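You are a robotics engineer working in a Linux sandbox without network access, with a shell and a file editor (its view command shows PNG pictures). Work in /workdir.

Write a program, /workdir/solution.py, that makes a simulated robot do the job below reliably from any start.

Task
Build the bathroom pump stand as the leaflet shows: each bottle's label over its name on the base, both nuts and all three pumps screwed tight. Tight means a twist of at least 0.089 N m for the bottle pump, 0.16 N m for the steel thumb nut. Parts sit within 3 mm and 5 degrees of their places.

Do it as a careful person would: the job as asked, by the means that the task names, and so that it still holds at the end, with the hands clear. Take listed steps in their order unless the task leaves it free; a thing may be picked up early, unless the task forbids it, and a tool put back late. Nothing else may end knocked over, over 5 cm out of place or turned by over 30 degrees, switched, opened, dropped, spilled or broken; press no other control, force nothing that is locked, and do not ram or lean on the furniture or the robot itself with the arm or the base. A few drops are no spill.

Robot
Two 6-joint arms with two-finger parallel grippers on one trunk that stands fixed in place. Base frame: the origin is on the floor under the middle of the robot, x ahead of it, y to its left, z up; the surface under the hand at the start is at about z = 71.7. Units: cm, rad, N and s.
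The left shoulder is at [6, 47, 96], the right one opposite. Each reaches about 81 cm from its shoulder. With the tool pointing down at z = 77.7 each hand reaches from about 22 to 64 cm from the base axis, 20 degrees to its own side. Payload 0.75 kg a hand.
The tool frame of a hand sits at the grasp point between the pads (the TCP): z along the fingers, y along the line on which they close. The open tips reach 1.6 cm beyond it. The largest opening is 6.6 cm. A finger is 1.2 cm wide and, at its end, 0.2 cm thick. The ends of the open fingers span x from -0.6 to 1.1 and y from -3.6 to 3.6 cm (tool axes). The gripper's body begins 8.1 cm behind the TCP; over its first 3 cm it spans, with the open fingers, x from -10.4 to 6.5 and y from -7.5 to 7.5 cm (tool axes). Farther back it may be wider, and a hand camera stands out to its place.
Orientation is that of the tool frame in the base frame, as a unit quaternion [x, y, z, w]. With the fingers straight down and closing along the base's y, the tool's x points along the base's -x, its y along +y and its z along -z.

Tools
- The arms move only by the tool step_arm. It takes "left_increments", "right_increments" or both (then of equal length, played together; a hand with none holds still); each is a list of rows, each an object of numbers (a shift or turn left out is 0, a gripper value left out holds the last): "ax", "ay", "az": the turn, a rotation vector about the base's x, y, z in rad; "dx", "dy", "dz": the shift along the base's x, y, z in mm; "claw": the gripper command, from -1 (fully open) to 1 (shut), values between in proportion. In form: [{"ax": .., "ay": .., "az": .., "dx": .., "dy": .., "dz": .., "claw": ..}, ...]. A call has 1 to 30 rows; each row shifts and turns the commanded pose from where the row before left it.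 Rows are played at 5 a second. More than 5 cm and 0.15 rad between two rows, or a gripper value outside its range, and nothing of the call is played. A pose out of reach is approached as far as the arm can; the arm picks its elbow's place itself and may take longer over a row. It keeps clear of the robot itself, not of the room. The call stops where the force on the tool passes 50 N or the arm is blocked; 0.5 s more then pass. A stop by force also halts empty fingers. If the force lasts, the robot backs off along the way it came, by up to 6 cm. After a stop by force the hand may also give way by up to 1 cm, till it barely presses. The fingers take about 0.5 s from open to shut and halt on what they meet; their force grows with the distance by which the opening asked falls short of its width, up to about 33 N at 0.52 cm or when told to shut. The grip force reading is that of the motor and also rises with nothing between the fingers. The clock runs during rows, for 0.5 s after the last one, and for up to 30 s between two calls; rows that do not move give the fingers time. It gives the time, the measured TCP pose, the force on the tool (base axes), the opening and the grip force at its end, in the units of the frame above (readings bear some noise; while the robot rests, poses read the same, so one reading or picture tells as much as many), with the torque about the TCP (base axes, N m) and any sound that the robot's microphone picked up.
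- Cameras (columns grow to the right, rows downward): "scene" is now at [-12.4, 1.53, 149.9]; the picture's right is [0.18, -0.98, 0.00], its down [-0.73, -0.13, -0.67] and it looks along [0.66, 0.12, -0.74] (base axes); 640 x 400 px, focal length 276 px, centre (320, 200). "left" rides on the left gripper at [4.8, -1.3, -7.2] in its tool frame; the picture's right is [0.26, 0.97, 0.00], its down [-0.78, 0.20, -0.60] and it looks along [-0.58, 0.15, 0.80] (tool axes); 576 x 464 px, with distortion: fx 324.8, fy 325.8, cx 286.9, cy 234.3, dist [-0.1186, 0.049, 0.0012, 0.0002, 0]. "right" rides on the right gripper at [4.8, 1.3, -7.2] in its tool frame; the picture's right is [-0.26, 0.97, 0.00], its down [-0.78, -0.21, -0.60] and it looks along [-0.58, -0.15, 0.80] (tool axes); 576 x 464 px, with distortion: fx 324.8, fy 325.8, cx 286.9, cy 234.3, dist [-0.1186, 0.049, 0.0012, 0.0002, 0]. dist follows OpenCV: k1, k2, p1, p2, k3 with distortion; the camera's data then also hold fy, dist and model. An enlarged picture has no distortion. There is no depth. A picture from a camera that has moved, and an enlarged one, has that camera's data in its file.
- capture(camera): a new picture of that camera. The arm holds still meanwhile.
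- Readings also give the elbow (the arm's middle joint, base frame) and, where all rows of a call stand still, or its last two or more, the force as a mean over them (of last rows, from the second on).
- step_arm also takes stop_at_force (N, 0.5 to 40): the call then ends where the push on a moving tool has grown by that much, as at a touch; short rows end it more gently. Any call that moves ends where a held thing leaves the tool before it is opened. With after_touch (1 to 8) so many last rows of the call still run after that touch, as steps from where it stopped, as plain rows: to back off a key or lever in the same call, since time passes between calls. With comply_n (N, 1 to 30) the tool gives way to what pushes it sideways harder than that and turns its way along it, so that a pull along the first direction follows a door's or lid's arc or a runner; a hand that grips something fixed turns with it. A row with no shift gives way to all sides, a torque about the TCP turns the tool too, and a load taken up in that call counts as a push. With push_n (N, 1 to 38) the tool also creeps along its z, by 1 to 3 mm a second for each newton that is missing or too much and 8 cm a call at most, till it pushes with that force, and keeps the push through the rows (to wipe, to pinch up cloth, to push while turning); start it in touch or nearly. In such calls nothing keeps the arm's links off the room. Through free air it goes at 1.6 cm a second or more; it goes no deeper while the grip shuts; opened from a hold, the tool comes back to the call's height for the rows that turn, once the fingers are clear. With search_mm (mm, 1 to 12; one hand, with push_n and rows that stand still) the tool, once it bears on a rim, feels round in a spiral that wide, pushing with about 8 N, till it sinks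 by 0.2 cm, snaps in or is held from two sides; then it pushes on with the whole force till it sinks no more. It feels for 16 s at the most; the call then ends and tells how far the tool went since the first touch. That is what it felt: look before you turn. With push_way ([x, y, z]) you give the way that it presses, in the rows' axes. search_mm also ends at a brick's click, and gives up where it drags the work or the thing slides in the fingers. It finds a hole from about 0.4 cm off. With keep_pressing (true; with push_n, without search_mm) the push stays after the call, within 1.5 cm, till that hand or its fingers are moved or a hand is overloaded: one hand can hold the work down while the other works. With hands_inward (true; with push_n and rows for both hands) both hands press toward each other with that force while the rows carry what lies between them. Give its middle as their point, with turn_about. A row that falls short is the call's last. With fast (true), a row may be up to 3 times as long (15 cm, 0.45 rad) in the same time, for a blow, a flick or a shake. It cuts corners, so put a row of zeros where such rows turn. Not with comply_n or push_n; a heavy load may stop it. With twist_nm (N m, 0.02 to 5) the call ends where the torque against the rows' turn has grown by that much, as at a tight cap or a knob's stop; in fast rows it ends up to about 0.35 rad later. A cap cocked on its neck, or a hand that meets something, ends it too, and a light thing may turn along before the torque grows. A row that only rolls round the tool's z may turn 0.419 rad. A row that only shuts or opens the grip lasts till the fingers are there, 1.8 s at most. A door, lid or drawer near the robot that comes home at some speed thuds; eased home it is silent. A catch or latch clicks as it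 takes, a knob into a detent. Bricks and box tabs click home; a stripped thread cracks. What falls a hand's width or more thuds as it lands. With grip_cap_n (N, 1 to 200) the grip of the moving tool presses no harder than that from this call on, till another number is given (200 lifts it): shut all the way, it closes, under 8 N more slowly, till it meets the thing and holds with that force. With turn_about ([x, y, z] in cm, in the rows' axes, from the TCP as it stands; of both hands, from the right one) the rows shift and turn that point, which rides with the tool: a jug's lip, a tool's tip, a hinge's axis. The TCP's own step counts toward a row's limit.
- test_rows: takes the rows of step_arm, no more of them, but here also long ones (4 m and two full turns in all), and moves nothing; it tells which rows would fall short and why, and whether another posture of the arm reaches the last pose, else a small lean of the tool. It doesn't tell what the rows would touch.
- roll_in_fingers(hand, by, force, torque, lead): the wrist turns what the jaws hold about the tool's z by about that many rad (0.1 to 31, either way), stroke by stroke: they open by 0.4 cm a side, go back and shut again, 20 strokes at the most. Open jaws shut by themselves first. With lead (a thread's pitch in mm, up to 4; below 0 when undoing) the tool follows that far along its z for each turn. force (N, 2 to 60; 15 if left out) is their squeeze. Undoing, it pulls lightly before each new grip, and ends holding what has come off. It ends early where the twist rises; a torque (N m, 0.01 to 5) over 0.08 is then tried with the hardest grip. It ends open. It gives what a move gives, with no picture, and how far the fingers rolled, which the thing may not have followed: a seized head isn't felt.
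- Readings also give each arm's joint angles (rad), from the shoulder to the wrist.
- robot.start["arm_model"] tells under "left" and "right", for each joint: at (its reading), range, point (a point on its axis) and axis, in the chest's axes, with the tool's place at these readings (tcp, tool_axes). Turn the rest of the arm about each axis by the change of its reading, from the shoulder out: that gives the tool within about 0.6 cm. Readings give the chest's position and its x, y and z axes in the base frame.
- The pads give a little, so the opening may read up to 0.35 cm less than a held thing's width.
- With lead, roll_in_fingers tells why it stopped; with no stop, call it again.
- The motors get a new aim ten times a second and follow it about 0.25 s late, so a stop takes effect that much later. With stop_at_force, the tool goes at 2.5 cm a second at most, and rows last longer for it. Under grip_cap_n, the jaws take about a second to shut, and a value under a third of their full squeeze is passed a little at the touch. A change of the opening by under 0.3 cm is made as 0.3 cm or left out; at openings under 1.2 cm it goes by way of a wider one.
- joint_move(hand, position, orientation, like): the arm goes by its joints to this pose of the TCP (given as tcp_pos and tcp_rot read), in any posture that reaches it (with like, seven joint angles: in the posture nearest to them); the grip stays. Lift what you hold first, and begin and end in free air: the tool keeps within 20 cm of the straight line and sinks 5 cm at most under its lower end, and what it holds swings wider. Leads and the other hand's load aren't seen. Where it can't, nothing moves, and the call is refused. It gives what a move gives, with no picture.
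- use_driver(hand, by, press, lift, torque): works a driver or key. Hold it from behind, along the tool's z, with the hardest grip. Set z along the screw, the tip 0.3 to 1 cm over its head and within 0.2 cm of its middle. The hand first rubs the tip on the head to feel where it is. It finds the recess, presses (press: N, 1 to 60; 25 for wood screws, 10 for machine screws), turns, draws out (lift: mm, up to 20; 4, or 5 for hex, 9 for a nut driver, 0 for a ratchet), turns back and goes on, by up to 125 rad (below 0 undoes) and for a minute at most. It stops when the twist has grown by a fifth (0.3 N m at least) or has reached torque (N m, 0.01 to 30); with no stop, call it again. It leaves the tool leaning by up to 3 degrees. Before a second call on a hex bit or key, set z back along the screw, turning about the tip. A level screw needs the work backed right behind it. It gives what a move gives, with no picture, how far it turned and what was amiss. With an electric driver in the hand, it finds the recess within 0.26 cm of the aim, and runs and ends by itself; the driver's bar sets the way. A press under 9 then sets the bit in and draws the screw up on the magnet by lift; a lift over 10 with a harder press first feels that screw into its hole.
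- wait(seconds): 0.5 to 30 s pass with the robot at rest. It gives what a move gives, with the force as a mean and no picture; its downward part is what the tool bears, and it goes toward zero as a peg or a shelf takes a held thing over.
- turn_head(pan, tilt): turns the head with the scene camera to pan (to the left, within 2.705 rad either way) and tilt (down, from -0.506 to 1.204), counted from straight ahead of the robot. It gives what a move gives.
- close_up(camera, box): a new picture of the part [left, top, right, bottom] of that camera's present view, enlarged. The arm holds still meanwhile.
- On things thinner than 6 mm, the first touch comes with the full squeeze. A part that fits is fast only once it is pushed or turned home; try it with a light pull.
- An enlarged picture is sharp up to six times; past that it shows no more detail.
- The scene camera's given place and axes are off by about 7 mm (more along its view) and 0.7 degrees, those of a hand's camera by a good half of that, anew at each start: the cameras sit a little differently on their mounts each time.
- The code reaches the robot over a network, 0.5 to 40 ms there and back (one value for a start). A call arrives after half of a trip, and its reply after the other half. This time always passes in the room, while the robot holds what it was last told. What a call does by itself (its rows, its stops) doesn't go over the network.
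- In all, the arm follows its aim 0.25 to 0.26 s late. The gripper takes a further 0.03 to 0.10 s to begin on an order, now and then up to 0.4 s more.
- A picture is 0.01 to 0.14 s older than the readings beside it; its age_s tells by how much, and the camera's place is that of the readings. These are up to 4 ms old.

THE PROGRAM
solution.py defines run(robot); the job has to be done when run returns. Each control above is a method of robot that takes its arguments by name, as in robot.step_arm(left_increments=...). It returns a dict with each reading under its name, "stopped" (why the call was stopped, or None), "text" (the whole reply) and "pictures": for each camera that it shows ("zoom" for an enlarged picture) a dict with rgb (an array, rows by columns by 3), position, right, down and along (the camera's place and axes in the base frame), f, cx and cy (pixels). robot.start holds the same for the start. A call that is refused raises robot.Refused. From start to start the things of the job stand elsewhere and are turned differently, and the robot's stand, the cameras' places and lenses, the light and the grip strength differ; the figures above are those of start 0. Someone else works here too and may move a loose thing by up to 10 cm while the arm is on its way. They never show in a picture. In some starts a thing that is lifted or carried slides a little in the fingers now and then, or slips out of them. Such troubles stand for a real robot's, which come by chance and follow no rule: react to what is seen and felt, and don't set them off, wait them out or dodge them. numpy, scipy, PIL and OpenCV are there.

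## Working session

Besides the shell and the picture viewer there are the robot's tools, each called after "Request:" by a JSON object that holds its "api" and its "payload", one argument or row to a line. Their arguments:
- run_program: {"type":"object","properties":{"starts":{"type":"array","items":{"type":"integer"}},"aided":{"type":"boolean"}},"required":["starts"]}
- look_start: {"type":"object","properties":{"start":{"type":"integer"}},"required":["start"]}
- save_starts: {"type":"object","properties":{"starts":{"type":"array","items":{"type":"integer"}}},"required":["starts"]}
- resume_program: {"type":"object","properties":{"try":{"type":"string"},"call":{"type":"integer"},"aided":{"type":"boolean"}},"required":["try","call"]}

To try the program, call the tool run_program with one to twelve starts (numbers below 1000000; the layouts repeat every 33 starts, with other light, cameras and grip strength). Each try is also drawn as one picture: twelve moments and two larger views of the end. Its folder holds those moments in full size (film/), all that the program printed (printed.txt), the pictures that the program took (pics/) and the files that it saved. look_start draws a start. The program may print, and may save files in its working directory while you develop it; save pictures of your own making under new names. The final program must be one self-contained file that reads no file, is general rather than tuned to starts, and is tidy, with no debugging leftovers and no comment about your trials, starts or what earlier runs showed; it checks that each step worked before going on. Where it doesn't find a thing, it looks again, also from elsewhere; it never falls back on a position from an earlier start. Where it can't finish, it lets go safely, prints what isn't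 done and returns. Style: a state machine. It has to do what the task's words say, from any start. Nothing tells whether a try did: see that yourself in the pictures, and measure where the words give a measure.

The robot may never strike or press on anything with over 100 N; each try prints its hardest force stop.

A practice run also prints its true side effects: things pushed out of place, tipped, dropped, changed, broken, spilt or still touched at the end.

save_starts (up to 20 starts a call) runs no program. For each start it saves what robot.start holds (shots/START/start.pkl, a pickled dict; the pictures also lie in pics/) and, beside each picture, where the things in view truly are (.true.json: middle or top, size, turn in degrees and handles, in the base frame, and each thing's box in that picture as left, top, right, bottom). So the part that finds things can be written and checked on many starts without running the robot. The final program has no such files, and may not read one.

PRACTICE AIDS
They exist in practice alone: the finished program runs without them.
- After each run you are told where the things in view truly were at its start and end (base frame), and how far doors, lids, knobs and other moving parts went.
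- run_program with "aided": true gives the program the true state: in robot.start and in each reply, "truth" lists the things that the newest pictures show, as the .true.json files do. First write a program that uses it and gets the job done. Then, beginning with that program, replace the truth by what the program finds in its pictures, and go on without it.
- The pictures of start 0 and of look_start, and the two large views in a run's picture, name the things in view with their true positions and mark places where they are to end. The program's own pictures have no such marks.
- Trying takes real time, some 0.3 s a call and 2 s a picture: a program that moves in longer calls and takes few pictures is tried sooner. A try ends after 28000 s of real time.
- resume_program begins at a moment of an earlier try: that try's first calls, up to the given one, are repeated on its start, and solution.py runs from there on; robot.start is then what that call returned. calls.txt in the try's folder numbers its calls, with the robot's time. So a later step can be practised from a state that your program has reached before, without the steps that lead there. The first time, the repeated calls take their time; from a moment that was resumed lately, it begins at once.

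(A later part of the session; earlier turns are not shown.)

```bash
cd /workdir && cat src/e_arm.py
```

```text
# ---------------------------------------------------------------------------------------------
# The arms
# ---------------------------------------------------------------------------------------------

UPPER_ARM, FOREARM, HAND_LENGTH = np.array([5.955, 0.0, 30.0]), 30.0, 19.976
JOINT_LOW = np.array([-1.6, -1.3, 0.4, -2.8, 0.22, -2.95])
JOINT_HIGH = np.array([1.9, 1.19, 2.8, 2.8, 2.12, 2.95])
SAG = np.array([0.0, 0.009, 0.012, 0.04, 0.04, 0.0])
FRICTION = np.array([0.005, 0.009, 0.009, 0.0015, 0.0, 0.005])
FLEX = rad([0.0, 0.08, 0.33, 1.0, 0.6, 0.0])
# An arm's errors: its joints' offsets, its camera's place, its mounting, and how much it flexes.
ERROR_SPREAD = np.r_[0.02, 0.012, 0.012, 0.05, 0.05, 0.05, 0.3, 0.3, 0.6, 0.005, 0.005, 0.005,
                     0.4, 0.4, 0.3, 0.005, 0.005, 0.3]
FULL_OPENING = 6.6


def weight_on_joints(q):
    """How strongly the arm's own weight turns each joint."""
    pitch = q[1] + q[2]
    s, c = np.sin(pitch), np.cos(pitch)
    elbow = s + 0.2 * (s * np.cos(q[4]) + c * np.cos(q[3]) * np.sin(q[4]))
    return np.array([0, 1.35 * np.sin(q[1] + 0.196) + elbow, elbow, -0.2 * s * np.sin(q[3]) * np.sin(q[4]),
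                     0.2 * (c * np.sin(q[4]) + s * np.cos(q[3]) * np.cos(q[4])), 0])


class Kinematics:
    """One arm's geometry, and the errors between its readings and where it truly is."""

    def __init__(self, side, start):
        self.side, self.sign = side, -1 if side == "left" else 1
        self.shoulder = np.round(start["chest position"], 1) + (6, -47 * self.sign, 0)
        self.mount = inv(self.tool_reading(start)) @ camera_pose(start["pictures"][side])
        self.set_errors(np.zeros(len(ERROR_SPREAD)))

    def set_errors(self, errors):
        self.errors = errors
        self.root = pose(self.shoulder) @ from_vector(np.r_[errors[12:17], 0])
        self.camera_mount = self.mount @ from_vector(errors[6:12])

    def tool_reading(self, reply):
        axes = Rotation.from_quat(reply[self.side + "_tcp_rot"]).as_matrix()
        return pose(reply[self.side + "_tcp_pos"], axes)

    def frames(self, q, root=None):
        """The poses of shoulder, elbow, wrist and tool."""
        upper = (self.root if root is None else root) @ turn_z(self.sign * q[0]) @ turn_y(q[1])
        elbow = upper @ pose(UPPER_ARM) @ turn_y(q[2])
        wrist = elbow @ shift(z=FOREARM) @ turn_z(self.sign * q[3]) @ turn_y(q[4])
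        return upper, elbow, wrist, wrist @ turn_z(self.sign * q[5]) @ shift(z=HAND_LENGTH)

    def forward(self, q):
        return self.frames(q)[3]

    def nominal(self, reading):
        """The tool's pose as the robot itself reckons it."""
        return self.frames(reading, pose(self.shoulder))[3]

    def jacobian(self, q):
        """The tool's nudge for a turn of each joint."""
        upper, elbow, wrist, tool = self.frames(q)
        axes = np.array([self.sign * UP, upper[:3, 1], elbow[:3, 1], self.sign * elbow[:3, 2], wrist[:3, 1],
                         self.sign * wrist[:3, 2]])
        places = np.array([m[:3, 3] for m in (upper, upper, elbow, wrist, wrist, wrist)])
        return np.c_[np.cross(axes, tool[:3, 3] - places), axes].T

    def joint_reading(self, reply):
        """The joint angles that agree best with all readings of a reply."""
        q = np.delete(reply[self.side + "_joint angles"], 2)
        trust = np.array([0.05, 0.05, 0.05, 0.6, 0.6, 0.6])
        slope = trust[:, None] * self.jacobian(q)
        gap = trust * difference(self.tool_reading(reply), self.nominal(q))
        return q + np.linalg.solve(slope.T @ slope + np.eye(6), slope.T @ gap)

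    def inverse(self, tool):
        """The joint angles for one tool pose or many, elbow up and wrist bent forward; NaN if too far."""
        tool = inv(self.root) @ tool
        x, y, z = np.moveaxis(tool[..., :3, 3] - HAND_LENGTH * tool[..., :3, 2], -1, 0)
        length, bend = norm(UPPER_ARM), np.arctan2(UPPER_ARM[0], UPPER_ARM[2])
        cosine = (x * x + y * y + z * z - length ** 2 - FOREARM ** 2) / (2 * length * FOREARM)
        elbow, waist = np.arccos(np.where(np.abs(cosine) < 1, cosine, np.nan)), np.arctan2(y, x)
        lean = np.arctan2(np.hypot(x, y), z) - np.arctan2(FOREARM * np.sin(elbow), length + FOREARM * cosine)
        cw, sw, cp, sp = (f(angle)[..., None] for angle in (waist, lean + elbow) for f in (np.cos, np.sin))
        outward, w1 = cw * tool[..., 0, :3] + sw * tool[..., 1, :3], cw * tool[..., 1, :3] - sw * tool[..., 0, :3]
        w0, w2 = cp * outward - sp * tool[..., 2, :3], sp * outward + cp * tool[..., 2, :3]
        return np.stack([self.sign * waist, lean - bend, elbow + bend, self.sign * np.arctan2(w1[..., 2], w0[..., 2]),
                         np.arccos(np.clip(w2[..., 2], -1, 1)), self.sign * np.arctan2(w2[..., 1], -w2[..., 0])], -1)

    def offsets(self, reading):
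        return self.errors[:6] + FLEX * (1 + self.errors[17]) * weight_on_joints(reading)

    def true_joints(self, reading):
        return reading + self.offsets(reading)

    def reading_for(self, q):
        return q - self.offsets(q - self.errors[:6])

    def camera(self, q):
        return self.forward(q) @ self.camera_mount

    def slack(self, q):
        """How far each joint is from the end of its range, and the hand's back from the forearm."""
        reading = q - self.errors[:6]
        bend, roll = q[..., 4:5], q[..., 5:]
        folded = 10.4 * np.sin(bend) * -np.cos(roll) - 8.9 * np.cos(bend)
        return np.concatenate([np.minimum(reading - JOINT_LOW, JOINT_HIGH - reading), (12.4 - folded) / 6], -1)

    def strain(self, q):
        """The cost of postures: infinite where a joint has no play left."""
        slack = np.nan_to_num(self.slack(q), nan=-1.0)
        cost = (np.clip(1 - slack / 0.25, 0, 1) ** 2).sum(-1) + np.abs(q) @ (0, 0, 0, 0.2, 0, 0.05)
        return np.where(slack.min(-1) > 0.03, cost, np.inf)

    def solve(self, tool):
        """The true joint angles for a tool pose within the joints' ranges, or None."""
        q = self.inverse(tool)
        return q if (self.slack(q) > 0).all() else None


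class Mishap(Exception):
    """A step didn't go as planned."""


class Arm(Kinematics):
    """Moves one arm along joint paths, making up for its sag and friction."""

    def __init__(self, rig, side):
        super().__init__(side, rig.reply)
        self.rig, self.load, self.idle_torque = rig, None, None
        self.forget_command()

    @property
    def reading(self):
        return self.joint_reading(self.rig.reply)

    @property
    def q(self):
        return self.true_joints(self.reading)

    @property
    def tool(self):
        return self.forward(self.q)

    @property
    def opening(self):
        return self.rig.reply[self.side + "_gripper_width"]

    @property
    def holds(self):
        return self.load is not None and self.opening > max(0.06, 0.6 * self.load.grasp.width - 0.15)

    def forget_command(self):
        """Takes the command from the readings, after the robot has set it by itself."""
        self.goal, self.bias = self.reading, np.zeros(6)
        self.aim = self.goal - SAG * weight_on_joints(self.goal)

    def take_stock(self):
        """With nothing touching the hand, learns how far the joints rest from their goal."""
        bias = self.bias + self.goal - self.reading
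        if norm(self.jacobian(self.goal)[:3] @ bias) > 2.2:
            self.forget_command()
            raise Mishap("the hand is held back")
        self.goal, self.bias = self.reading, bias

    def rows(self, path, fast=False):
        rows, (longest, widest) = [], (14.0, 0.43) if fast else (4.7, 0.14)
        for q in path:
            goal = self.reading_for(q)
            step = goal - self.goal
            slack = np.sign(step) * (np.abs(step) > 2e-4) * FRICTION
            aim = goal - SAG * weight_on_joints(goal) + slack + self.bias
            change = difference(self.nominal(aim), self.nominal(self.aim))
            count = int(max(norm(change[:3]) / longest, norm(change[3:]) / widest)) + 1
            tools = [self.nominal(a) for a in np.linspace(self.aim, aim, count + 1)]
            for before, after in zip(tools, tools[1:]):
                numbers = difference(after, before) * (10, 10, 10, 1, 1, 1)
                rows.append(dict(zip(("dx", "dy", "dz", "ax", "ay", "az"), numbers.tolist())))
            self.goal, self.aim = goal, aim
        return rows

    def play(self, rows, **options):
        for first in range(0, len(rows), 30):
            reply = self.rig.call("step_arm", **{self.side + "_increments": rows[first:first + 30]}, **options)
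            if reply["stopped"] or "out of reach" in reply["text"]:
                self.forget_command()
                raise Mishap(reply["stopped"] or "out of reach")

    def follow(self, path, free=True, fast=False, rest=1, **options):
        """Runs through a list of true joint angles; free tells that nothing touches the hand."""
        if fast:
            options["fast"] = True
        self.play(self.rows(path, fast) + [{"dx": 0.0}] * rest, **options)
        if free:
            self.take_stock()

    def sweep(self, a, b, length=4.0, angle=0.13):
        """Joint angles from a (left out) to b, so close that the tool moves little between them."""
        tools = [self.forward(q) for q in np.linspace(a, b, 5)]
        changes = np.array([difference(m, n) for m, n in zip(tools, tools[1:])])
        count = int(4 * max(norm(changes[:, :3], axis=1).max() / length, norm(changes[:, 3:], axis=1).max() / angle))
        return list(np.linspace(a, b, count + 2)[1:])

    def glide(self, postures):
        """Moves swiftly through these postures, easing off at each."""
        path = []
        for a, b in zip(postures, postures[1:]):
            count = len(self.sweep(a, b, 6.0 if self.load else 8.0, 0.28 if self.load else 0.38)) + 2
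            pace = np.minimum(np.minimum(np.arange(count), np.arange(count)[::-1]) + 1, 3)
            path += list(a + np.outer(np.cumsum(pace) / pace.sum(), b - a))
        self.follow(path, fast=True)

    def line(self, a, b, length=1.0):
        """Joint angles that take the tool straight from pose a (left out) to b."""
        change = difference(b, a)
        count = int(max(norm(change[:3]) / length, norm(change[3:]) / 0.1)) + 1
        path = [self.solve(nudged(a, change * k / count)) for k in range(1, count + 1)]
        if any(q is None for q in path) or not np.abs(np.diff([self.inverse(a)] + path, axis=0)).max() < 0.6:
            raise Mishap("the arm has no straight way to its aim")
        return path

    def go_straight(self, tool, length=1.0, free=True):
        self.follow(self.line(self.tool, tool, length), free)

    def fine_step(self, q, held, target, leeway):
        """Joint angles near q that bring the frame held in the hand to its target.

        The waist and the elbow stick and slip, so they are left out where the leeway (a nudge)
        allows it.
        """
        for joints in ([3, 4], [3, 4, 5], [1, 3, 4], [1, 3, 4, 5], [0, 1, 3, 4, 5], list(range(6))):
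            result = q.copy()
            for _ in range(3):
                tool = self.forward(result)
                slope = self.jacobian(result)
                slope[:3] += np.cross(slope[3:].T, tool[:3, :3] @ held[:3, 3]).T
                miss = difference(target, tool @ held)
                result[joints] += np.linalg.lstsq(slope[:, joints] / leeway[:, None], miss / leeway)[0]
            if (np.abs(difference(target, self.forward(result) @ held)) < leeway).all():
                break
        if np.abs(result - q).max() > 0.5:
            raise Mishap("the arm has no way to its aim")
        return result

    def steer(self, held, target, leeway, tolerance, tries=6):
        """In free air, corrects the arm till the held frame is sideways within the tolerance."""
        for _ in range(tries):
            miss = difference(target, self.tool @ held)
            if norm(miss[:2]) < tolerance and (np.abs(miss[2:]) < leeway[2:]).all():
                return
            step = self.fine_step(self.q, held, target, leeway) - self.q
            step[4] *= 0.5 if abs(step[4]) < 0.006 else 1
            self.follow(self.sweep(self.q, self.q + step, 1.2))

    def press(self, held, target, leeway, length=0.4):
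        """Leads the held frame toward a target that it may not get to; gives where it got."""
        start = self.true_joints(self.goal)
        self.follow(self.sweep(start, self.fine_step(start, held, target, leeway), length), free=False)
        return self.tool @ held

    def set_opening(self, width, **options):
        self.play([{"claw": float(np.clip(1 - 2 * width / FULL_OPENING, -1, 1))}], **options)

    def twist(self, held, angle):
        """Turns the held frame clockwise about its z axis; gives the torque that then acts against it."""
        q = self.true_joints(self.goal)
        start = self.forward(q) @ held
        targets = np.array([start @ turn_z(-step) for step in np.linspace(0, angle, int(abs(angle) / 0.41) + 2)[1:]])
        path = self.inverse(targets @ inv(held))
        if not (self.slack(path) > -0.07).all():
            raise Mishap("the hand can't turn that far")
        if abs(held[2, 2]) > 0.998:
            leeway = np.array([0.01, 0.01, 0.1, 0.06, 0.06, 0.01])
            path = [self.fine_step(np.r_[q[:3], exact[3:]], held, target, leeway) for exact, target in zip(path, targets)]
        self.follow(path, free=False, fast=True, rest=0)
        return -np.dot(self.rig.reply[self.side + "_wrist_torque"], self.tool_reading(self.rig.reply)[:3, 2])

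    def feel_idling(self):
        """In free air, learns the torque that the wrist reads from its own friction."""
        way = np.sign(self.q[5]) * self.sign
        self.idle_torque = np.mean([abs(self.twist(turn_x(PI), way * angle)) for angle in [-0.1] * 4 + [0.1] * 4])

    def parts(self, q, opening):
        """The solids of fingers, palm and forearm."""
        _, elbow, _, tool = self.frames(q)
        return [fingers_solid(round(opening, 1)).at(tool), PALM.at(tool), FOREARM_SOLID.at(elbow)]


class Rig:
    """The robot, its last readings and its two arms."""

    def __init__(self, robot):
        self.robot, self.reply = robot, robot.start
        self.arms = [Arm(self, "left"), Arm(self, "right")]

    def call(self, name, **arguments):
        reply = getattr(self.robot, name)(**arguments)
        if "left_tcp_pos" in reply:
            self.reply = reply
        return reply


class Calibration:
    """Finds the errors of both arms, and the base's pose, from hand-camera sights of the base."""

    BASE_SPREAD = np.array([1.5, 1.5, 1.5, 0.03])
    SIGHT_FLOOR = np.diag(np.square([0.03, 0.03, 0.03, 0.0015, 0.0015, 0.0015]))

    def __init__(self, arms, base):
        self.arms, self.first_base, self.base = list(arms), base, base
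        self.sights, self.state = [], np.zeros(4 + 2 * len(ERROR_SPREAD))

    def sight(self, arm, reading, view, fit):
        """A fit as the base's pose in the camera, with the matrix that weighs its error."""
        axes = np.kron(np.eye(2), fit.pose[:3, :3])
        covariance = 4 * np.linalg.inv(axes.T @ fit.information @ axes + 0.1 * np.eye(6)) + self.SIGHT_FLOOR
        weight = np.linalg.cholesky(np.linalg.inv(covariance)).T
        return arm, reading, inv(view.camera) @ fit.pose, weight

    def _adopt(self, state):
        x, y, z, yaw = state[:4] * self.BASE_SPREAD
        self.state, self.base = state, nudged(self.first_base, np.array([x, y, z, 0, 0, yaw]))
        for arm, errors in zip(self.arms, state[4:].reshape(2, -1)):
            arm.set_errors(errors * ERROR_SPREAD)

    def misfits(self):
        return np.array([weight @ to_vector(inv(arm.camera(arm.true_joints(reading)) @ seen) @ self.base)
                         for arm, reading, seen, weight in self.sights])

    def update(self):
        def residuals(state):
            self._adopt(state)
            misfits = self.misfits()
            return np.r_[(misfits / (1 + (misfits ** 2).sum(1, keepdims=True) / 16) ** 0.4).ravel(), state]

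        self._adopt(least_squares(residuals, self.state, method="lm", xtol=1e-4, ftol=1e-4).x)
```

```bash
cd /workdir && cat src/f_world.py
```

```text
# ---------------------------------------------------------------------------------------------
# What is known about the things on the table
# ---------------------------------------------------------------------------------------------

ZONE = ((19, -64), (82, 70))
SEAT, NUT_SEAT, NUT_TRAVEL, PUMP_SEAT, PUMP_TRAVEL = 0.8, POST_TOP + PLATE_THICKNESS, 0.62, 12.85, 0.8
FINISHED_STAND = Solid.around([box_corners((-12.8, -3.35, 0), (12.8, 3.35, POCKET_FLOOR)),
                               box_corners((-12.8, -2.6, 0), (12.8, 2.6, 14)),
                               box_corners((-7.8, -3, 14), (7.8, 1.5, PUMP_SEAT + PUMP_TOP))], 1.0)
UPRIGHT, LOOSE = (0.6, 0.6, 0.2, 0.01, 0.01, 0.1), (0.6, 0.6, 0.6, 0.15, 0.15, 0.15)


def pump_lying(height, lean=0.0):
    return shift(z=height) @ turn_y(PI / 2 + lean) @ shift(z=-0.8) @ turn_z(PI)


def is_perched(slot):
    """Tells whether a pump at this pose on the base hangs on the rim of its bottle's neck."""
    return slot[2, 2] > 0.95 and slot[2, 3] + 3 * norm(slot[:2, 2]) > PUMP_SEAT + PUMP_TRAVEL + 0.6


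class Kind:
    """A sort of thing: how it looks and how it may rest on the table.

    rests holds groups of resting poses, the likeliest first. A fit counts from the given quality
    on, and the thing is looked at from the given distance.
    """

    def __init__(self, name, shape, quality, distance, *rests, sketch=None):
        self.name, self.shape, self.sketch = name, shape, sketch or shape
        self.quality, self.distance, self.rests = quality, distance, rests

    def spread(self, where):
        """How far a pose found by the search may be off."""
        return LOOSE if self.name == "pump" or (self.name == "bottle" and where[2, 2] < 0.99) else UPRIGHT


EYE = np.eye(4)
KINDS = {kind.name: kind for kind in (
    Kind("leaflet", LEAFLET, 0.68, 45, turned(turn_z(-2.7), 2.3, 0.025)),
    Kind("holder", HOLDER, 0.62, 40,
         turned(EYE, PI, 0.06) + turned(shift(z=11.25) @ turn_y(PI / 2) @ shift(z=-5.35), 2 * PI, 0.1),
         turned(shift(z=4.47) @ turn_x(1.76), 2 * PI, 0.06) + turned(shift(z=10.7) @ turn_x(PI), PI, 0.06)),
    Kind("base", BASE, 0.6, 36, turned(EYE, PI, 0.045)),
    Kind("plate", PLATE, 0.7, 34, turned(shift(z=REST_HEIGHT), PI, 0.045), turned(EYE, PI, 0.045)),
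    Kind("bottle", BOTTLE, 0.62, 28, turned(EYE, PI / 2, 0.17),
         [rest for height, lean in ((2.3, 0), (3.8, 0.3), (3.8, -0.2))
          for rest in turned(shift(z=height) @ turn_y(PI / 2 + lean) @ shift(z=-6), 2 * PI, 0.09)]),
    Kind("nut", NUT, 0.74, 21, [EYE], [shift(z=0.6)]),
    Kind("pump", PUMP, 0.58, 27, [rest for height in (1.42, 2.05) for rest in turned(pump_lying(height), 2 * PI, 0.05)],
         [rest for height, lean in ((2.8, 0), (1.5, 0.15), (1.9, -0.15), (2.9, 0.17), (2.6, -0.2))
          for rest in turned(pump_lying(height, lean), 2 * PI, 0.06)], sketch=PUMP_SKETCH))}


class Thing:
    """A thing on the table. Its pose is None while it is lost; slot is its pose on the base."""

    def __init__(self, kind, name=None):
        self.kind, self.name = KINDS[kind], name or kind
        self.last_pose, self.warmth, self.moves, self.twisted = None, 0.0, 0, 0.0
        self.lose()

    def lose(self):
        self.pose, self.solid = None, None
        self.doubt()

    def doubt(self):
        """Keeps no more of what is known about the thing than roughly where it is."""
        self.slot, self.examined, self.tight = None, False, False
        self.front_known = self.kind.name != "bottle"

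    def set_pose(self, where):
        self.pose, self.last_pose, self.solid = where, where, self.kind.shape.solid.at(where)

    @property
    def done(self):
        return self.slot is not None and (self.tight or self.kind.name in ("bottle", "plate"))


class World:
    def __init__(self, shoulder_height):
        self.table, self.deck, self.rest = 72.0, DECK.at(shift(z=shoulder_height)), None
        self.leaflet, self.holder, self.base, self.plate = (Thing(n) for n in ("leaflet", "holder", "base", "plate"))
        self.bottles = [Thing("bottle", name + " bottle") for name in ("body wash", "conditioner", "shampoo")]
        self.nuts, self.pumps = [Thing("nut") for _ in range(2)], [Thing("pump") for _ in range(3)]
        self.steps = [self.bottles, [self.plate], self.nuts, self.pumps]
        self.parts = sum(self.steps, [])
        self.things = [self.leaflet, self.holder, self.base] + self.parts
        self.pockets, self.holder_home = [POCKET_PITCH, 0, -POCKET_PITCH], None
        xs, ys = (np.arange(low + 2, high, 2.0) for low, high in zip(*ZONE))
        self.grid, self.grid_shape = np.array(list(itertools.product(xs, ys, [0.0]))), (len(xs), len(ys))
        self.unseen, self.bare = np.ones(len(self.grid)), np.zeros(len(self.grid), bool)

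    def solids(self, *left_out):
        left_out += tuple(self.riders()) if self.holder in left_out else ()
        things = [t.solid for t in self.things if t.solid and t not in left_out]
        return things + [self.deck] + ([self.rest] if self.rest else [])

    @property
    def mounted(self):
        return [t for t in self.parts if t.slot is not None]

    @property
    def loose(self):
        return [t for t in self.parts if t.slot is None and t.solid]

    @property
    def holder_away(self):
        if self.holder_home is None or self.holder.pose is None:
            return self.holder_home is not None
        return norm(difference(self.holder.pose, self.holder_home) * (1, 1, 1, 10, 10, 10)) > 2.5

    def riders(self):
        """The small parts that lie in the holder and go where it goes."""
        small = [t for t in self.nuts + self.pumps if t.solid and self.holder.solid]
        return [t for t in small
                if (np.abs(put(inv(self.holder.pose) @ t.pose, (0, 0, 0.8)) - 5 * UP) < (10.5, 4.6, 4.2)).all()]

    def body(self, thing):
        """The solid that moves with a thing, in its own frame."""
        if thing is not self.holder:
            return thing.kind.shape.solid
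        pieces = [put(inv(thing.pose) @ t.pose, piece) for t in self.riders() for piece in t.kind.shape.pieces]
        return Solid.around(HOLDER.pieces + pieces, HOLDER.step)

    def move(self, thing, where):
        """Moves a thing together with what is on it."""
        for rider in self.riders() if thing is self.holder else []:
            rider.set_pose(where @ inv(thing.pose) @ rider.pose)
        for part in self.mounted if thing is self.base else []:
            part.set_pose(where @ part.slot)
        thing.set_pose(where)

    def mount(self, thing, slot):
        thing.slot, thing.examined = slot, True
        thing.set_pose(self.base.pose @ slot)

    @contextlib.contextmanager
    def supposing(self, moved=(), gone=(), finished=False):
        """Within this, some things are moved or gone, and the stand may be as good as finished."""
        saved = [dict(vars(t)) for t in self.things]
        for thing, where in moved:
            self.move(thing, where)
        for thing in gone:
            thing.solid = None
        if finished:
            self.base.solid = FINISHED_STAND.at(self.base.pose)
        try:
            yield
        finally:
            for thing, state in zip(self.things, saved):
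                vars(thing).update(state)

    def stand(self):
        """The shape of the base with the bottles and the plate that are on it, and those things."""
        members = [t for t in self.mounted if t.kind.name in ("bottle", "plate")]
        return Shape.joined([(BASE, EYE)] + [(t.kind.shape, t.slot) for t in members]), members + [self.base]

    def slots(self, thing):
        """The poses, in the base's frame, in which this thing may be let go, with a cost for each."""
        if thing is self.holder:
            return [inv(self.base.pose) @ (thing.pose if self.holder_home is None else self.holder_home)], [0]
        if thing in self.bottles:
            return [shift(self.pockets[self.bottles.index(thing)], 0, SEAT)], [0]
        if thing is self.plate:
            return [shift(z=POST_TOP) @ turn_z(yaw) for yaw in (0, PI)], [0, 0]
        if thing in self.nuts:
            places, z = (-POST_X, POST_X), NUT_SEAT + NUT_TRAVEL
        else:
            places, z = self.pockets, PUMP_SEAT + PUMP_TRAVEL
        taken = [t.slot[0, 3] for t in self.mounted if t.kind is thing.kind and t is not thing]
        slots = [shift(x, 0, z) @ turn for x in places if all(abs(x - other) > 1 for other in taken)
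                 for turn in turned(EYE, 2 * PI, PI / 12)]
        return slots, [0.08 * abs(slot[0, 3]) + 0.3 * (slot[0, 0] < 0.99) for slot in slots]

    def slot_at(self, thing, where):
        """The slot in which a thing seen at this pose sits, or None."""
        local = inv(self.base.last_pose) @ where
        for slot in self.slots(thing)[0]:
            if thing in self.pumps and is_perched(local) and norm(local[:2, 3] - slot[:2, 3]) < 1:
                return local
            if thing in self.nuts + self.pumps:
                height = np.clip(local[2, 3], NUT_SEAT if thing in self.nuts else PUMP_SEAT, slot[2, 3])
                slot = shift(slot[0, 3], 0, height) @ turn_z(heading(local[:3, 0]))
            if (np.abs(difference(local, slot)) < (0.3, 0.3, 0.35, 0.09, 0.09, 0.08)).all():
                return slot
        return None

    def on_stand(self, where):
        """Tells whether a thing at this pose stands in the base or sits on it."""
        x, y, z = put(inv(self.base.last_pose), where[:3, 3])
        return abs(x) < POST_X + 1 and abs(y) < 1 and z > 0.3 and where[2, 2] > 0.95

    def spots(self, thing, origin):
        """The poses on bare table in which a thing that lay at origin may be put down, with a cost for each."""
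        def same_side_up(lying, step):
            return max((lying @ turn for turn in turned(EYE, 2 * PI, step)), key=lambda m: m[2, :3] @ origin[2, :3])

        rests = [same_side_up(pump_lying(COLLAR_RADIUS) @ shift(z=2), PI / 12) if thing in self.pumps else EYE]
        if thing in self.bottles and origin[2, 2] < 0.7:
            rests.append(same_side_up(shift(z=BOTTLE_HALF) @ turn_y(PI / 2) @ shift(z=-7), PI / 2))
        if thing is self.holder:
            rests = [pose((0, 0, origin[2, 3] - HOLDER.solid.at(origin).low[2]), origin[:3, :3])]
        turns = [turn for rest in rests for turn in turned(rest, 2 * PI, 2 * PI if thing in self.nuts else PI / 6)]
        body, others = self.body(thing), self.solids(thing)
        outlines = [body.at(turn).points[::len(body.points) // 50] for turn in turns]
        vacated = thing.solid.distance(self.grid + UP * (self.table + 0.3)) < 2.5
        bare = cv2.erode((self.bare | vacated).reshape(self.grid_shape).astype(np.uint8), np.ones((3, 3)))
        poses, costs = [], []
        for x, y in itertools.product(np.arange(25, 62, 4), np.arange(-60, 58, 4)):
            for turn, outline in zip(turns, outlines):
                points = outline + (x, y, self.table)
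                cells = np.round((points - self.grid[0])[:, :2] / 2).astype(int)
                if (cells >= 0).all() and (cells < bare.shape).all() and bare[tuple(cells.T)].all():
                    low, high = points.min(0) - 6, points.max(0) + 6
                    gap = min([6] + [o.distance(points).min() for o in others if (high > o.low).all() and (low < o.high).all()])
                    if gap > 2:
                        poses.append(shift(x, y, self.table) @ turn)
                        costs.append(0.3 * (6 - gap) + 0.015 * norm(poses[-1][:3, 3] - self.base.pose[:3, 3]))
        return poses, costs
```

```bash
cd /workdir && cat src/g_plan.py
```

```text
# ---------------------------------------------------------------------------------------------
# Planning grasps and ways
# ---------------------------------------------------------------------------------------------

FREE, TIGHT = 2.0, 0.15
PARK = np.array([-0.9, -0.6, 2.05, 0.0, 1.7, 0.0])
HAND_CORNERS = np.c_[np.vstack([box_corners((-0.15, -0.9, 1.0), (0.87, 0.9, 1.6)), PALM.corners]), np.ones(40)]
# How far a thing is lifted straight up to come free of the stand.
DRAW = {"bottle": 3.0, "plate": 3.2, "nut": 1.6, "pump": 11.3, "holder": 0.8}

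# A grasp: the tool's pose in the thing's frame, the width between the pads, and if it suits the stand.
Grasp = collections.namedtuple("Grasp", "tool width cost mounts", defaults=(0.0, True))
Load = collections.namedtuple("Load", "thing grasp body origin")
# A visit takes or leaves a thing at a pose. Its two ways are shifts that lead out to free air.
Visit = collections.namedtuple("Visit", "arm grasp where slot opening empty_way loaded_way cost")


def pinches(point, width, depth, closings, leans, cost=0.0, pad=PAD_X, cant=0.0):
    """Grasps round a point, closing across the thing's z and leaning about the line of closing."""
    return [Grasp(pose(point) @ turn_z(2 * PI * k / closings) @ turn_x(cant) @ turn_y(PI + lean)
                  @ shift(-pad, 0, -depth), width, cost + 0.8 * abs(lean) + 12 * abs(cant))
            for k in range(closings) for lean in sorted({s * rad(a) for a in leans for s in (-1, 1)})]


@functools.lru_cache(None)
def grasps_of(name):
    """The grasps of a kind of thing in which the fingers touch it with their pads alone."""
    if name == "bottle":
        found = (pinches((0, 0, 10.2), 2 * BOTTLE_HALF, 0.7, 4, (0, 20, 45, 65, 90))
                 + pinches((0, 0, 12.6), 2 * NECK_RADIUS, 1.0, 24, (0, 20, 40, 55), 0.6))
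    elif name == "plate":
        found = [grasp for x in (0, -3.1, 3.1, -6, 6) for cant in (0, -0.13, 0.13, -0.26, 0.26)
                 for grasp in pinches((x, 0, 0.25), 4.8, 1.1 - 2.4 * abs(cant), 2, (0, 15, 30, 42), 0.4 * abs(x), cant=cant)]
        found += [grasp for x in (0, -3.1, 3.1) for grasp in pinches((x, 0, 0.4), 4.8, 1.37, 2, (0,), 4 + abs(x))]
    elif name == "holder":
        found = [grasp for x in (0, -2, 2, -4, 4) for cant in (0, -0.15, 0.15)
                 for grasp in pinches((x, 0, 10.3), 5.0, 0.7 - 2.5 * abs(cant), 2, (0, 15, 30, 45), 0.6 * abs(x), cant=cant)]
        found += [grasp for x in (-10.65, 10.65) for grasp in pinches((x, 0, 5), 5.0, 0.7, 2, (60, 90, 120), 2)
                  if grasp.tool[0, 2] * x < 0]
    elif name == "nut":
        found = (pinches((0, 0, 0.9), 2 * NUT_RADIUS, 1.0, 24, (0,), pad=0)
                 + pinches((0, 0, 0.95), 2 * NUT_RADIUS, 1.1, 24, (20, 40, 55), 0.3))
    else:
        found = pinches((0, 0, 0.8), 2 * COLLAR_RADIUS, 1.0, 24, (105, 120, 140), -1)
        for z, width, cost in ((-1.25, 1.12, 1), (-4.5, 0.44, 3), (-8, 0.44, 4)):
            found += pinches((0, 0, z), width, 1.0, 24, (40, 65, 90, 115, 140), cost)
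        found += [Grasp(turn @ shift(1.15, 0, 0.8) @ turn_y(-PI / 2) @ turn_z(s * PI / 2) @ shift(-PAD_X, 0, -1.2),
                        COLLAR_TOP, 3.5) for turn in turned(EYE, 2 * PI, PI / 12) for s in (-1, 1)]
        found = [grasp._replace(mounts=False) for grasp in found]
        found += pinches((0, 0, 0.8), 2 * COLLAR_RADIUS, 1.0, 24, (30, 45, 60, 75, 90), -0.4)
    body = KINDS[name].shape.solid
    return [g for g in found if fingers_solid(round(g.width + 0.5, 1)).at(g.tool).gap(body, 0.3) > 0.12]


class Planner:
    def __init__(self, arms, world):
        self.arms, self.world = arms, world

    def room(self, arm, q, opening, obstacles, limit=FREE, load=None, floor=None):
        """The least room round the hand, the forearm and the load, up to a limit."""
        parts = list(zip(arm.parts(q, opening), (0, 0.6, 0.8)))
        if load:
            parts.append((load.body.at(arm.forward(q) @ inv(load.grasp.tool)), 0))
        for part, margin in parts:
            height = part.low[2] - margin - (self.world.table if floor is None else floor)
            limit = min(limit, height if height < TIGHT else max(1, height - 1))
            for obstacle in obstacles:
                limit = min(limit, part.gap(obstacle, max(limit, 0) + margin + 0.01) - margin)
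        return limit

    def _walk(self, arm, tool, offsets, opening, obstacles, floor, least, carried):
        """Yields for one shift of the hand after another its room, and if all is free there, till it is barred."""
        joints = arm.inverse(np.array([pose(offset) @ tool for offset in offsets]))
        smooth = np.abs(np.diff(joints, axis=0, prepend=joints[:1])).max(1) < 0.4
        for offset, q, usable in zip(offsets, joints, smooth & (arm.slack(joints).min(1) > 0.2 * least)):
            room = free = self.room(arm, q, opening, obstacles, floor=floor) if usable else -np.inf
            if room < least:
                return
            if carried:
                solid = carried[0].at(pose(offset))
                gaps = np.array([solid.gap(obstacle, FREE) for obstacle in obstacles])
                if (gaps < carried[1]).any():
                    return
                free = min(room, gaps.min(), solid.low[2] - floor - 1)
            yield room, free >= FREE

    def way_out(self, arm, tool, opening, obstacles, floor, least=TIGHT, lift=0.0, carried=None):
        """The shifts that lead the hand up by lift and on to free air, with their cost; or None.

        carried is the solid in the hand, with the gap that it has to keep from each obstacle.
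        """
        setting = opening, obstacles, floor, least
        rise = spaced((0, 0, 0), UP * lift, 0.4 if lift < 1 else 1.2)
        rooms = [room for room, _ in self._walk(arm, tool, rise, *setting, carried if lift < 1 else None)]
        if len(rooms) < len(rise):
            return None
        back, home = -tool[:3, 2], unit((arm.shoulder - tool[:3, 3]) * (1, 1, 0))
        directions = [(0, UP), (0.3, back)] if carried else [(0, back), (0.3, UP)]
        directions.append((0.5, unit(UP + 0.5 * home)))
        if carried or least < 0:
            level = [turn_z(angle)[:3, :3] @ home for angle in rad([0, 30, -30, 60, -60, 90, -90, 135, -135, 180])]
            directions += [(0.8, way) for way in level] + [(1.0, unit(way + 0.7 * UP)) for way in level]
        best = None
        for extra, direction in directions:
            offsets = rise[-1] + np.outer((0.5, 1, 1.6, 2.3, *np.arange(3, 24, 1.3)), direction)
            tightest = min(rooms)
            for offset, (room, free) in zip(offsets, self._walk(arm, tool, offsets, *setting, carried)):
                tightest = min(tightest, room)
                cost = extra + 3 * max(0, 1 - tightest) ** 2 + 0.02 * norm(offset)
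                if best and cost > best[1] - 0.1:
                    break
                if free:
                    best = ([rise[-1], offset] if lift else [offset]), cost
                    break
        return best

    def visit(self, arm, thing, grasp, where, slot=None, bold=False):
        """How the arm gets to and from the thing at this pose, or None. Bold, it may nudge small parts."""
        tool, solid = where @ grasp.tool, self.world.body(thing).at(where)
        small = [t for t in self.world.nuts + self.world.pumps if bold and t.slot is None]
        others, floor = self.world.solids(thing, *small), min(self.world.table, solid.low[2])
        q, least = arm.inverse(tool), 0 if bold else TIGHT
        openings = [min(FULL_OPENING, grasp.width + play) for play in (2.2, 1.4, 0.8)]
        rooms = [self.room(arm, q, opening, others + [solid], floor=floor) for opening in openings]
        opening = openings[int(np.argmax(rooms))]
        empty = max(rooms) >= least and self.way_out(arm, tool, opening, others + [solid], floor, least)
        if not empty:
            return None
        if self.world.on_stand(where):
            lift, gaps = DRAW[thing.kind.name], 0.6
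        else:
            lift, gaps = 0.8, np.array([solid.gap(other, 0.5) for other in others]) - (0.3 if bold else 0.06)
        loaded = self.way_out(arm, tool, grasp.width, others, floor, least, lift, (solid, gaps))
        return loaded and Visit(arm, grasp, where, slot, opening, empty[0], loaded[0], empty[1] + loaded[1])

    def _strains(self, poses, grasps, lift):
        """For each pose, and each grasp by each arm, the strain of being there and a little above."""
        tools, costs = np.array([g.tool for g in grasps]), np.array([g.cost for g in grasps])
        result = np.full((len(poses), len(self.arms), len(grasps)), np.inf)
        for row, where in zip(result, poses):
            placed = where @ tools
            fits = (placed[:, 2] @ HAND_CORNERS.T).min(1) > self.world.table - 0.3
            if self.world.on_stand(where):
                fits &= [g.mounts for g in grasps]
            both = np.array([placed[fits], shift(z=lift) @ placed[fits]])
            for cells, arm in zip(row, self.arms):
                cells[fits] = arm.strain(arm.inverse(both)).max(0) + costs[fits]
        return result.reshape(len(poses), -1)

    def can_take(self, thing):
        grasps = grasps_of(thing.kind.name)
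        strains = self._strains([thing.pose], grasps, 0.8)[0]
        hands = list(itertools.product(self.arms, grasps))
        return any(self.visit(hands[k][0], thing, hands[k][1], thing.pose) for k in strains.argsort() if strains[k] < 20)

    def blockers(self, thing):
        """The loose things that have to go before this one can be taken, the nearest first."""
        movable = self.world.loose + [self.world.holder]
        gaps = {t: thing.solid.gap(t.solid, 18) for t in movable if t.solid and t is not thing}
        result = sorted((t for t in gaps if gaps[t] < 18), key=lambda t: (t is not self.world.holder, -gaps[t]))
        for spared in [None] + result:
            with self.world.supposing(gone=[t for t in result if t is not spared]):
                free = self.can_take(thing)
            if free:
                result = [t for t in result if t is not spared]
            elif spared is None:
                return []
        return sorted(result, key=gaps.get)

    def route(self, thing, bearer=None, aside=None, bold=False):
        """The first two visits of the easiest way to bring a thing to its slot, or None.

        It may be put down and taken anew twice on its way. bearer is the arm that already holds
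        it. With aside it first has to go to a place on the table that this function accepts.
        """
        grasps = grasps_of(thing.kind.name) + ([bearer.load.grasp] if bearer else [])
        hands = list(itertools.product(self.arms, grasps))
        slots, extra = self.world.slots(thing)
        poses = [[thing.pose], None, [self.world.base.pose @ slot for slot in slots]]
        costs = [self._strains(poses[0], grasps, 0.8), None,
                 self._strains(poses[2], grasps, DRAW[thing.kind.name] + 1) + np.c_[extra]]
        known, accepted = {}, {}
        if bearer:
            costs[0][0] = [0 if arm is bearer and grasp is bearer.load.grasp else np.inf for arm, grasp in hands]
            known[0, 0, costs[0].argmin()] = None
        for stages in ([0, 1, 2], [0, 1]) if aside else ([0, 2], [0, 1, 2], [0, 1, 1, 2]):
            if 1 in stages and poses[1] is None:
                poses[1], extra = self.world.spots(thing, bearer.load.origin if bearer else thing.pose)
                if not poses[1] or not (bearer or bold or self.can_take(thing)):
                    return None
                costs[1] = self._strains(poses[1], grasps, 3.0) + np.c_[extra]
            shared = np.flatnonzero(sum(np.isfinite(costs[stage]).any(0) for stage in stages) > 1)
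            tables = [None if table is None else table[:, shared] for table in costs]
            for _ in range(1200 if len(shared) else 0):
                chain = [(stages[layer], row, k) for layer, row, k in cheapest_chain([tables[s] for s in stages])]
                fresh = [key for key in chain if (*key[:2], shared[key[2]]) not in known]
                if not chain or len(accepted) > 40:
                    break
                if fresh:
                    stage, row, k = min(fresh, key=lambda key: key[0] == 1)
                    arm, grasp = hands[shared[k]]
                    visit = known[stage, row, shared[k]] = self.visit(
                        arm, thing, grasp, poses[stage][row], slots[row] if stage == 2 else None, bold)
                    tables[stage][row, k] += 0.7 * visit.cost - 0.5 if visit else np.inf
                    costs[stage][row, shared[k]] = tables[stage][row, k]
                    continue
                row = chain[1][1]
                if not aside or accepted.setdefault(row, aside(poses[1][row])):
                    return [known[stage, row, shared[k]] for stage, row, k in chain[:2]]
                apart = norm((np.array(poses[1]) - poses[1][row]) * (8, 8, 8, 1), axis=(1, 2))
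                for table in (tables[1], costs[1]):
                    table += np.c_[np.where(apart > 0, 1.5 * np.exp(-apart / 10), np.inf)]
        return None

    def escape(self, arm):
        """The shifts that lead from where the hand is to free air without getting tighter, or None."""
        tool, load = arm.tool, arm.load
        others = self.world.solids(load and load.thing)
        least = min(-0.1, self.room(arm, arm.q, arm.opening, others) - 0.2)
        lift, carried = 0, None
        if load:
            where = tool @ inv(load.grasp.tool)
            solid = load.body.at(where)
            carried = solid, np.array([solid.gap(other, 0.5) for other in others]) - 0.2
            if self.world.on_stand(where):
                seat = self.world.base.pose @ self.world.slots(load.thing)[0][0]
                lift = max(1, seat[2, 3] + DRAW[load.thing.kind.name] - where[2, 3])
        found = self.way_out(arm, tool, arm.opening, others, self.world.table, least, lift, carried)
        return found and found[0]

    def travel(self, arm, goal, margin=4.0):
        """Joint angles, from the arm's own to the goal, between which it can glide, or None."""
        obstacles, opening = self.world.solids(arm.load and arm.load.thing), arm.opening
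        ends = [arm.q, goal]
        places = [arm.forward(q)[:3, 3] for q in ends]
        rooms = [self.room(arm, q, opening, obstacles, margin, arm.load) - 0.4 for q in ends]

        def roomy(q):
            place = arm.forward(q)[:3, 3]
            need = min(margin, *(room + 0.12 * norm(place - end) for room, end in zip(rooms, places)))
            return self.room(arm, q, opening, obstacles, need, arm.load) >= need

        vias = [arm.solve(shift(z=z) @ arm.forward(q)) for q in ends for z in (4, 10)]
        for q, share in itertools.product(ends + [np.mean(ends, 0)], (0.2, 0.5, 1)):
            vias.append(q + share * (np.array([0, -0.45, 1.7, 0, 0, 0]) - q) * (0, 1, 1, 0, 0, 0))
        vias += [np.r_[q[0], -0.45, 1.7, 0, 1.5, q[5] / 2] for q in ends]
        scatter = np.random.default_rng(0).normal(size=(90, 6)) * np.outer(np.linspace(0.05, 0.3, 90), (1, 1, 1, 2, 2, 2))
        nodes = list(ends)

        @functools.lru_cache(None)
        def open_between(a, b):
            path = arm.sweep(nodes[a], nodes[b], 2.0, 0.12)[:-1]
            return all((arm.slack(q) > -0.05).all() and roomy(q) for k in (0, 2, 1, 3) for q in path[k::4])

        for batch in (vias, np.vstack([q + scatter for q in ends])):
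            nodes += [q for q in batch if q is not None and (arm.slack(q) > 0).all() and roomy(q)]
            scaled = np.array(nodes) * (1.5, 1.5, 1, 0.6, 0.6, 0.5)
            path = shortest_open_path(0.3 + norm(scaled[:, None] - scaled, axis=2), open_between)
            if path:
                return [nodes[k] for k in path]
        return None

    def stroke(self, thing, thread, turns, rise):
        """The best grip from above for one of these clockwise turns of a mounted thing, or None.

        Gives a visit, and the least and the most turn that the hand can make from it.
        """
        angles, options, opening = np.arange(-59, 60) * 0.1, [], thread.width + 1.4
        swings = np.array([nudged(thing.pose, np.r_[0, 0, 0, -angle * UP]) for angle in angles])
        for arm, closing, lean in itertools.product(self.arms, thread.closings, rad([0, -7, 7, -14, 14, -22, 22])):
            tool = shift(z=thread.height - 1) @ turn_z(closing) @ turn_y(PI + lean) @ shift(-PAD_X, 0, -1)
            joints = arm.inverse(swings @ tool)
            strain = np.maximum(arm.strain(joints), arm.strain(arm.inverse(shift(z=rise) @ swings @ tool)))
            if np.isfinite(strain[59]):
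                barred = ~np.isfinite(strain) | ~(np.abs(joints - joints[59])[:, 5] < np.abs(angles) + 0.5)
                span = [way * 0.1 * (np.argmax(np.r_[barred[59::way], True]) - 1) for way in (-1, 1)]
                for turn, angle in zip(turns, np.clip(turns, *span)):
                    cost = (25 * abs(lean) + abs(turn - angle) + 0.1 * abs(turn) + strain[59 + int(5 * angle)]
                            + 0.5 * norm(arm.q[:3] - joints[59, :3]))
                    if abs(angle) >= min(0.45, abs(turn)):
                        options.append((cost, arm, Grasp(tool, thread.width), angle, span))
        for _, arm, grasp, angle, span in sorted(options, key=lambda option: option[0])[:12]:
            ways = [self.way_out(arm, swings[k] @ grasp.tool, opening, obstacles, self.world.table)
                    for k, obstacles in ((59, self.world.solids()), (59 + int(10 * angle), self.world.solids(thing)))]
            if all(ways):
                return Visit(arm, grasp, thing.pose, thing.slot, opening, ways[0][0], [rise * UP], 0), span
        return None

    def viewpoint(self, arm, points, distance, others, wish, margin=3.0):
        """Joint angles from which the hand's camera sees these points well, or None.

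        wish gives a cost for each direction toward the camera and each posture.
        """
        middle = points.mean(0)
        sights = np.array([pose(middle) @ turn_z(azimuth) @ turn_y(PI + tilt) @ shift(z=-distance * farther)
                           for farther in (1, 1.3, 1.7) for tilt in rad([14, 30, 46, 60, 70])
                           for azimuth in np.arange(12) * PI / 6 + 6 * tilt])
        eyes = sights[:, :3, 3]
        rolls = np.array([roll @ turn_x(-0.31) @ inv(arm.camera_mount) for roll in turned(EYE, 2 * PI, PI / 8)])
        joints = arm.inverse(sights[:, None] @ rolls)
        moves = np.abs(joints - arm.q) @ (0.3, 0.3, 0.3, 0.15, 0.15, 0.12)
        costs = (0.5 * arm.strain(joints) + np.nan_to_num(moves + wish(unit(eyes - middle)[:, None], joints))
                 + 2.5 * (norm(eyes - middle, axis=1, keepdims=True) / distance - 1))
        obstacles, tested = self.world.solids(), set()
        for _ in range(600):
            row, column = np.unravel_index(costs.argmin(), costs.shape)
            if costs[row, column] > 30:
                break
            if row not in tested:
                tested.add(row)
                hidden = np.any([solid.hides(points, eyes[row]) for solid in others], 0).mean()
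                costs[row] += 6 * hidden if hidden < 0.85 else np.inf
            elif self.room(arm, joints[row, column], arm.opening, obstacles, margin) < margin:
                costs[row, column] = np.inf
            else:
                return joints[row, column]
        return None


def cheapest_chain(tables):
    """Picks a row in each table of costs, and a column that each table shares with the next.

    Gives (table, row, column) for both ends of each such link, or nothing if every chain is barred.
    """
    totals, links = np.zeros(len(tables[0])), []
    for before, after in zip(tables, tables[1:]):
        leaving = totals[:, None] + before
        arriving = leaving.min(0) + after
        totals = arriving.min(1)
        links.append((leaving.argmin(0), arriving.argmin(1)))
    row, chain = totals.argmin(), []
    if not np.isfinite(totals[row]):
        return []
    for layer, (sources, columns) in reversed(list(enumerate(links))):
        column = columns[row]
        chain = [(layer, sources[column], column), (layer + 1, row, column)] + chain
        row = sources[column]
    return chain


def shortest_open_path(lengths, is_open):
    """The shortest chain of open links from node 0 to node 1, or None."""
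    for _ in range(900):
        totals, before = dijkstra(lengths, indices=0, return_predecessors=True)
        if np.isinf(totals[1]):
            break
        path = [1]
        while path[0]:
            path.insert(0, before[path[0]])
        shut = next((link for link in sorted(zip(path, path[1:]), key=min) if not is_open(*link)), None)
        if not shut:
            return path
        lengths[shut] = np.inf
    return None
```

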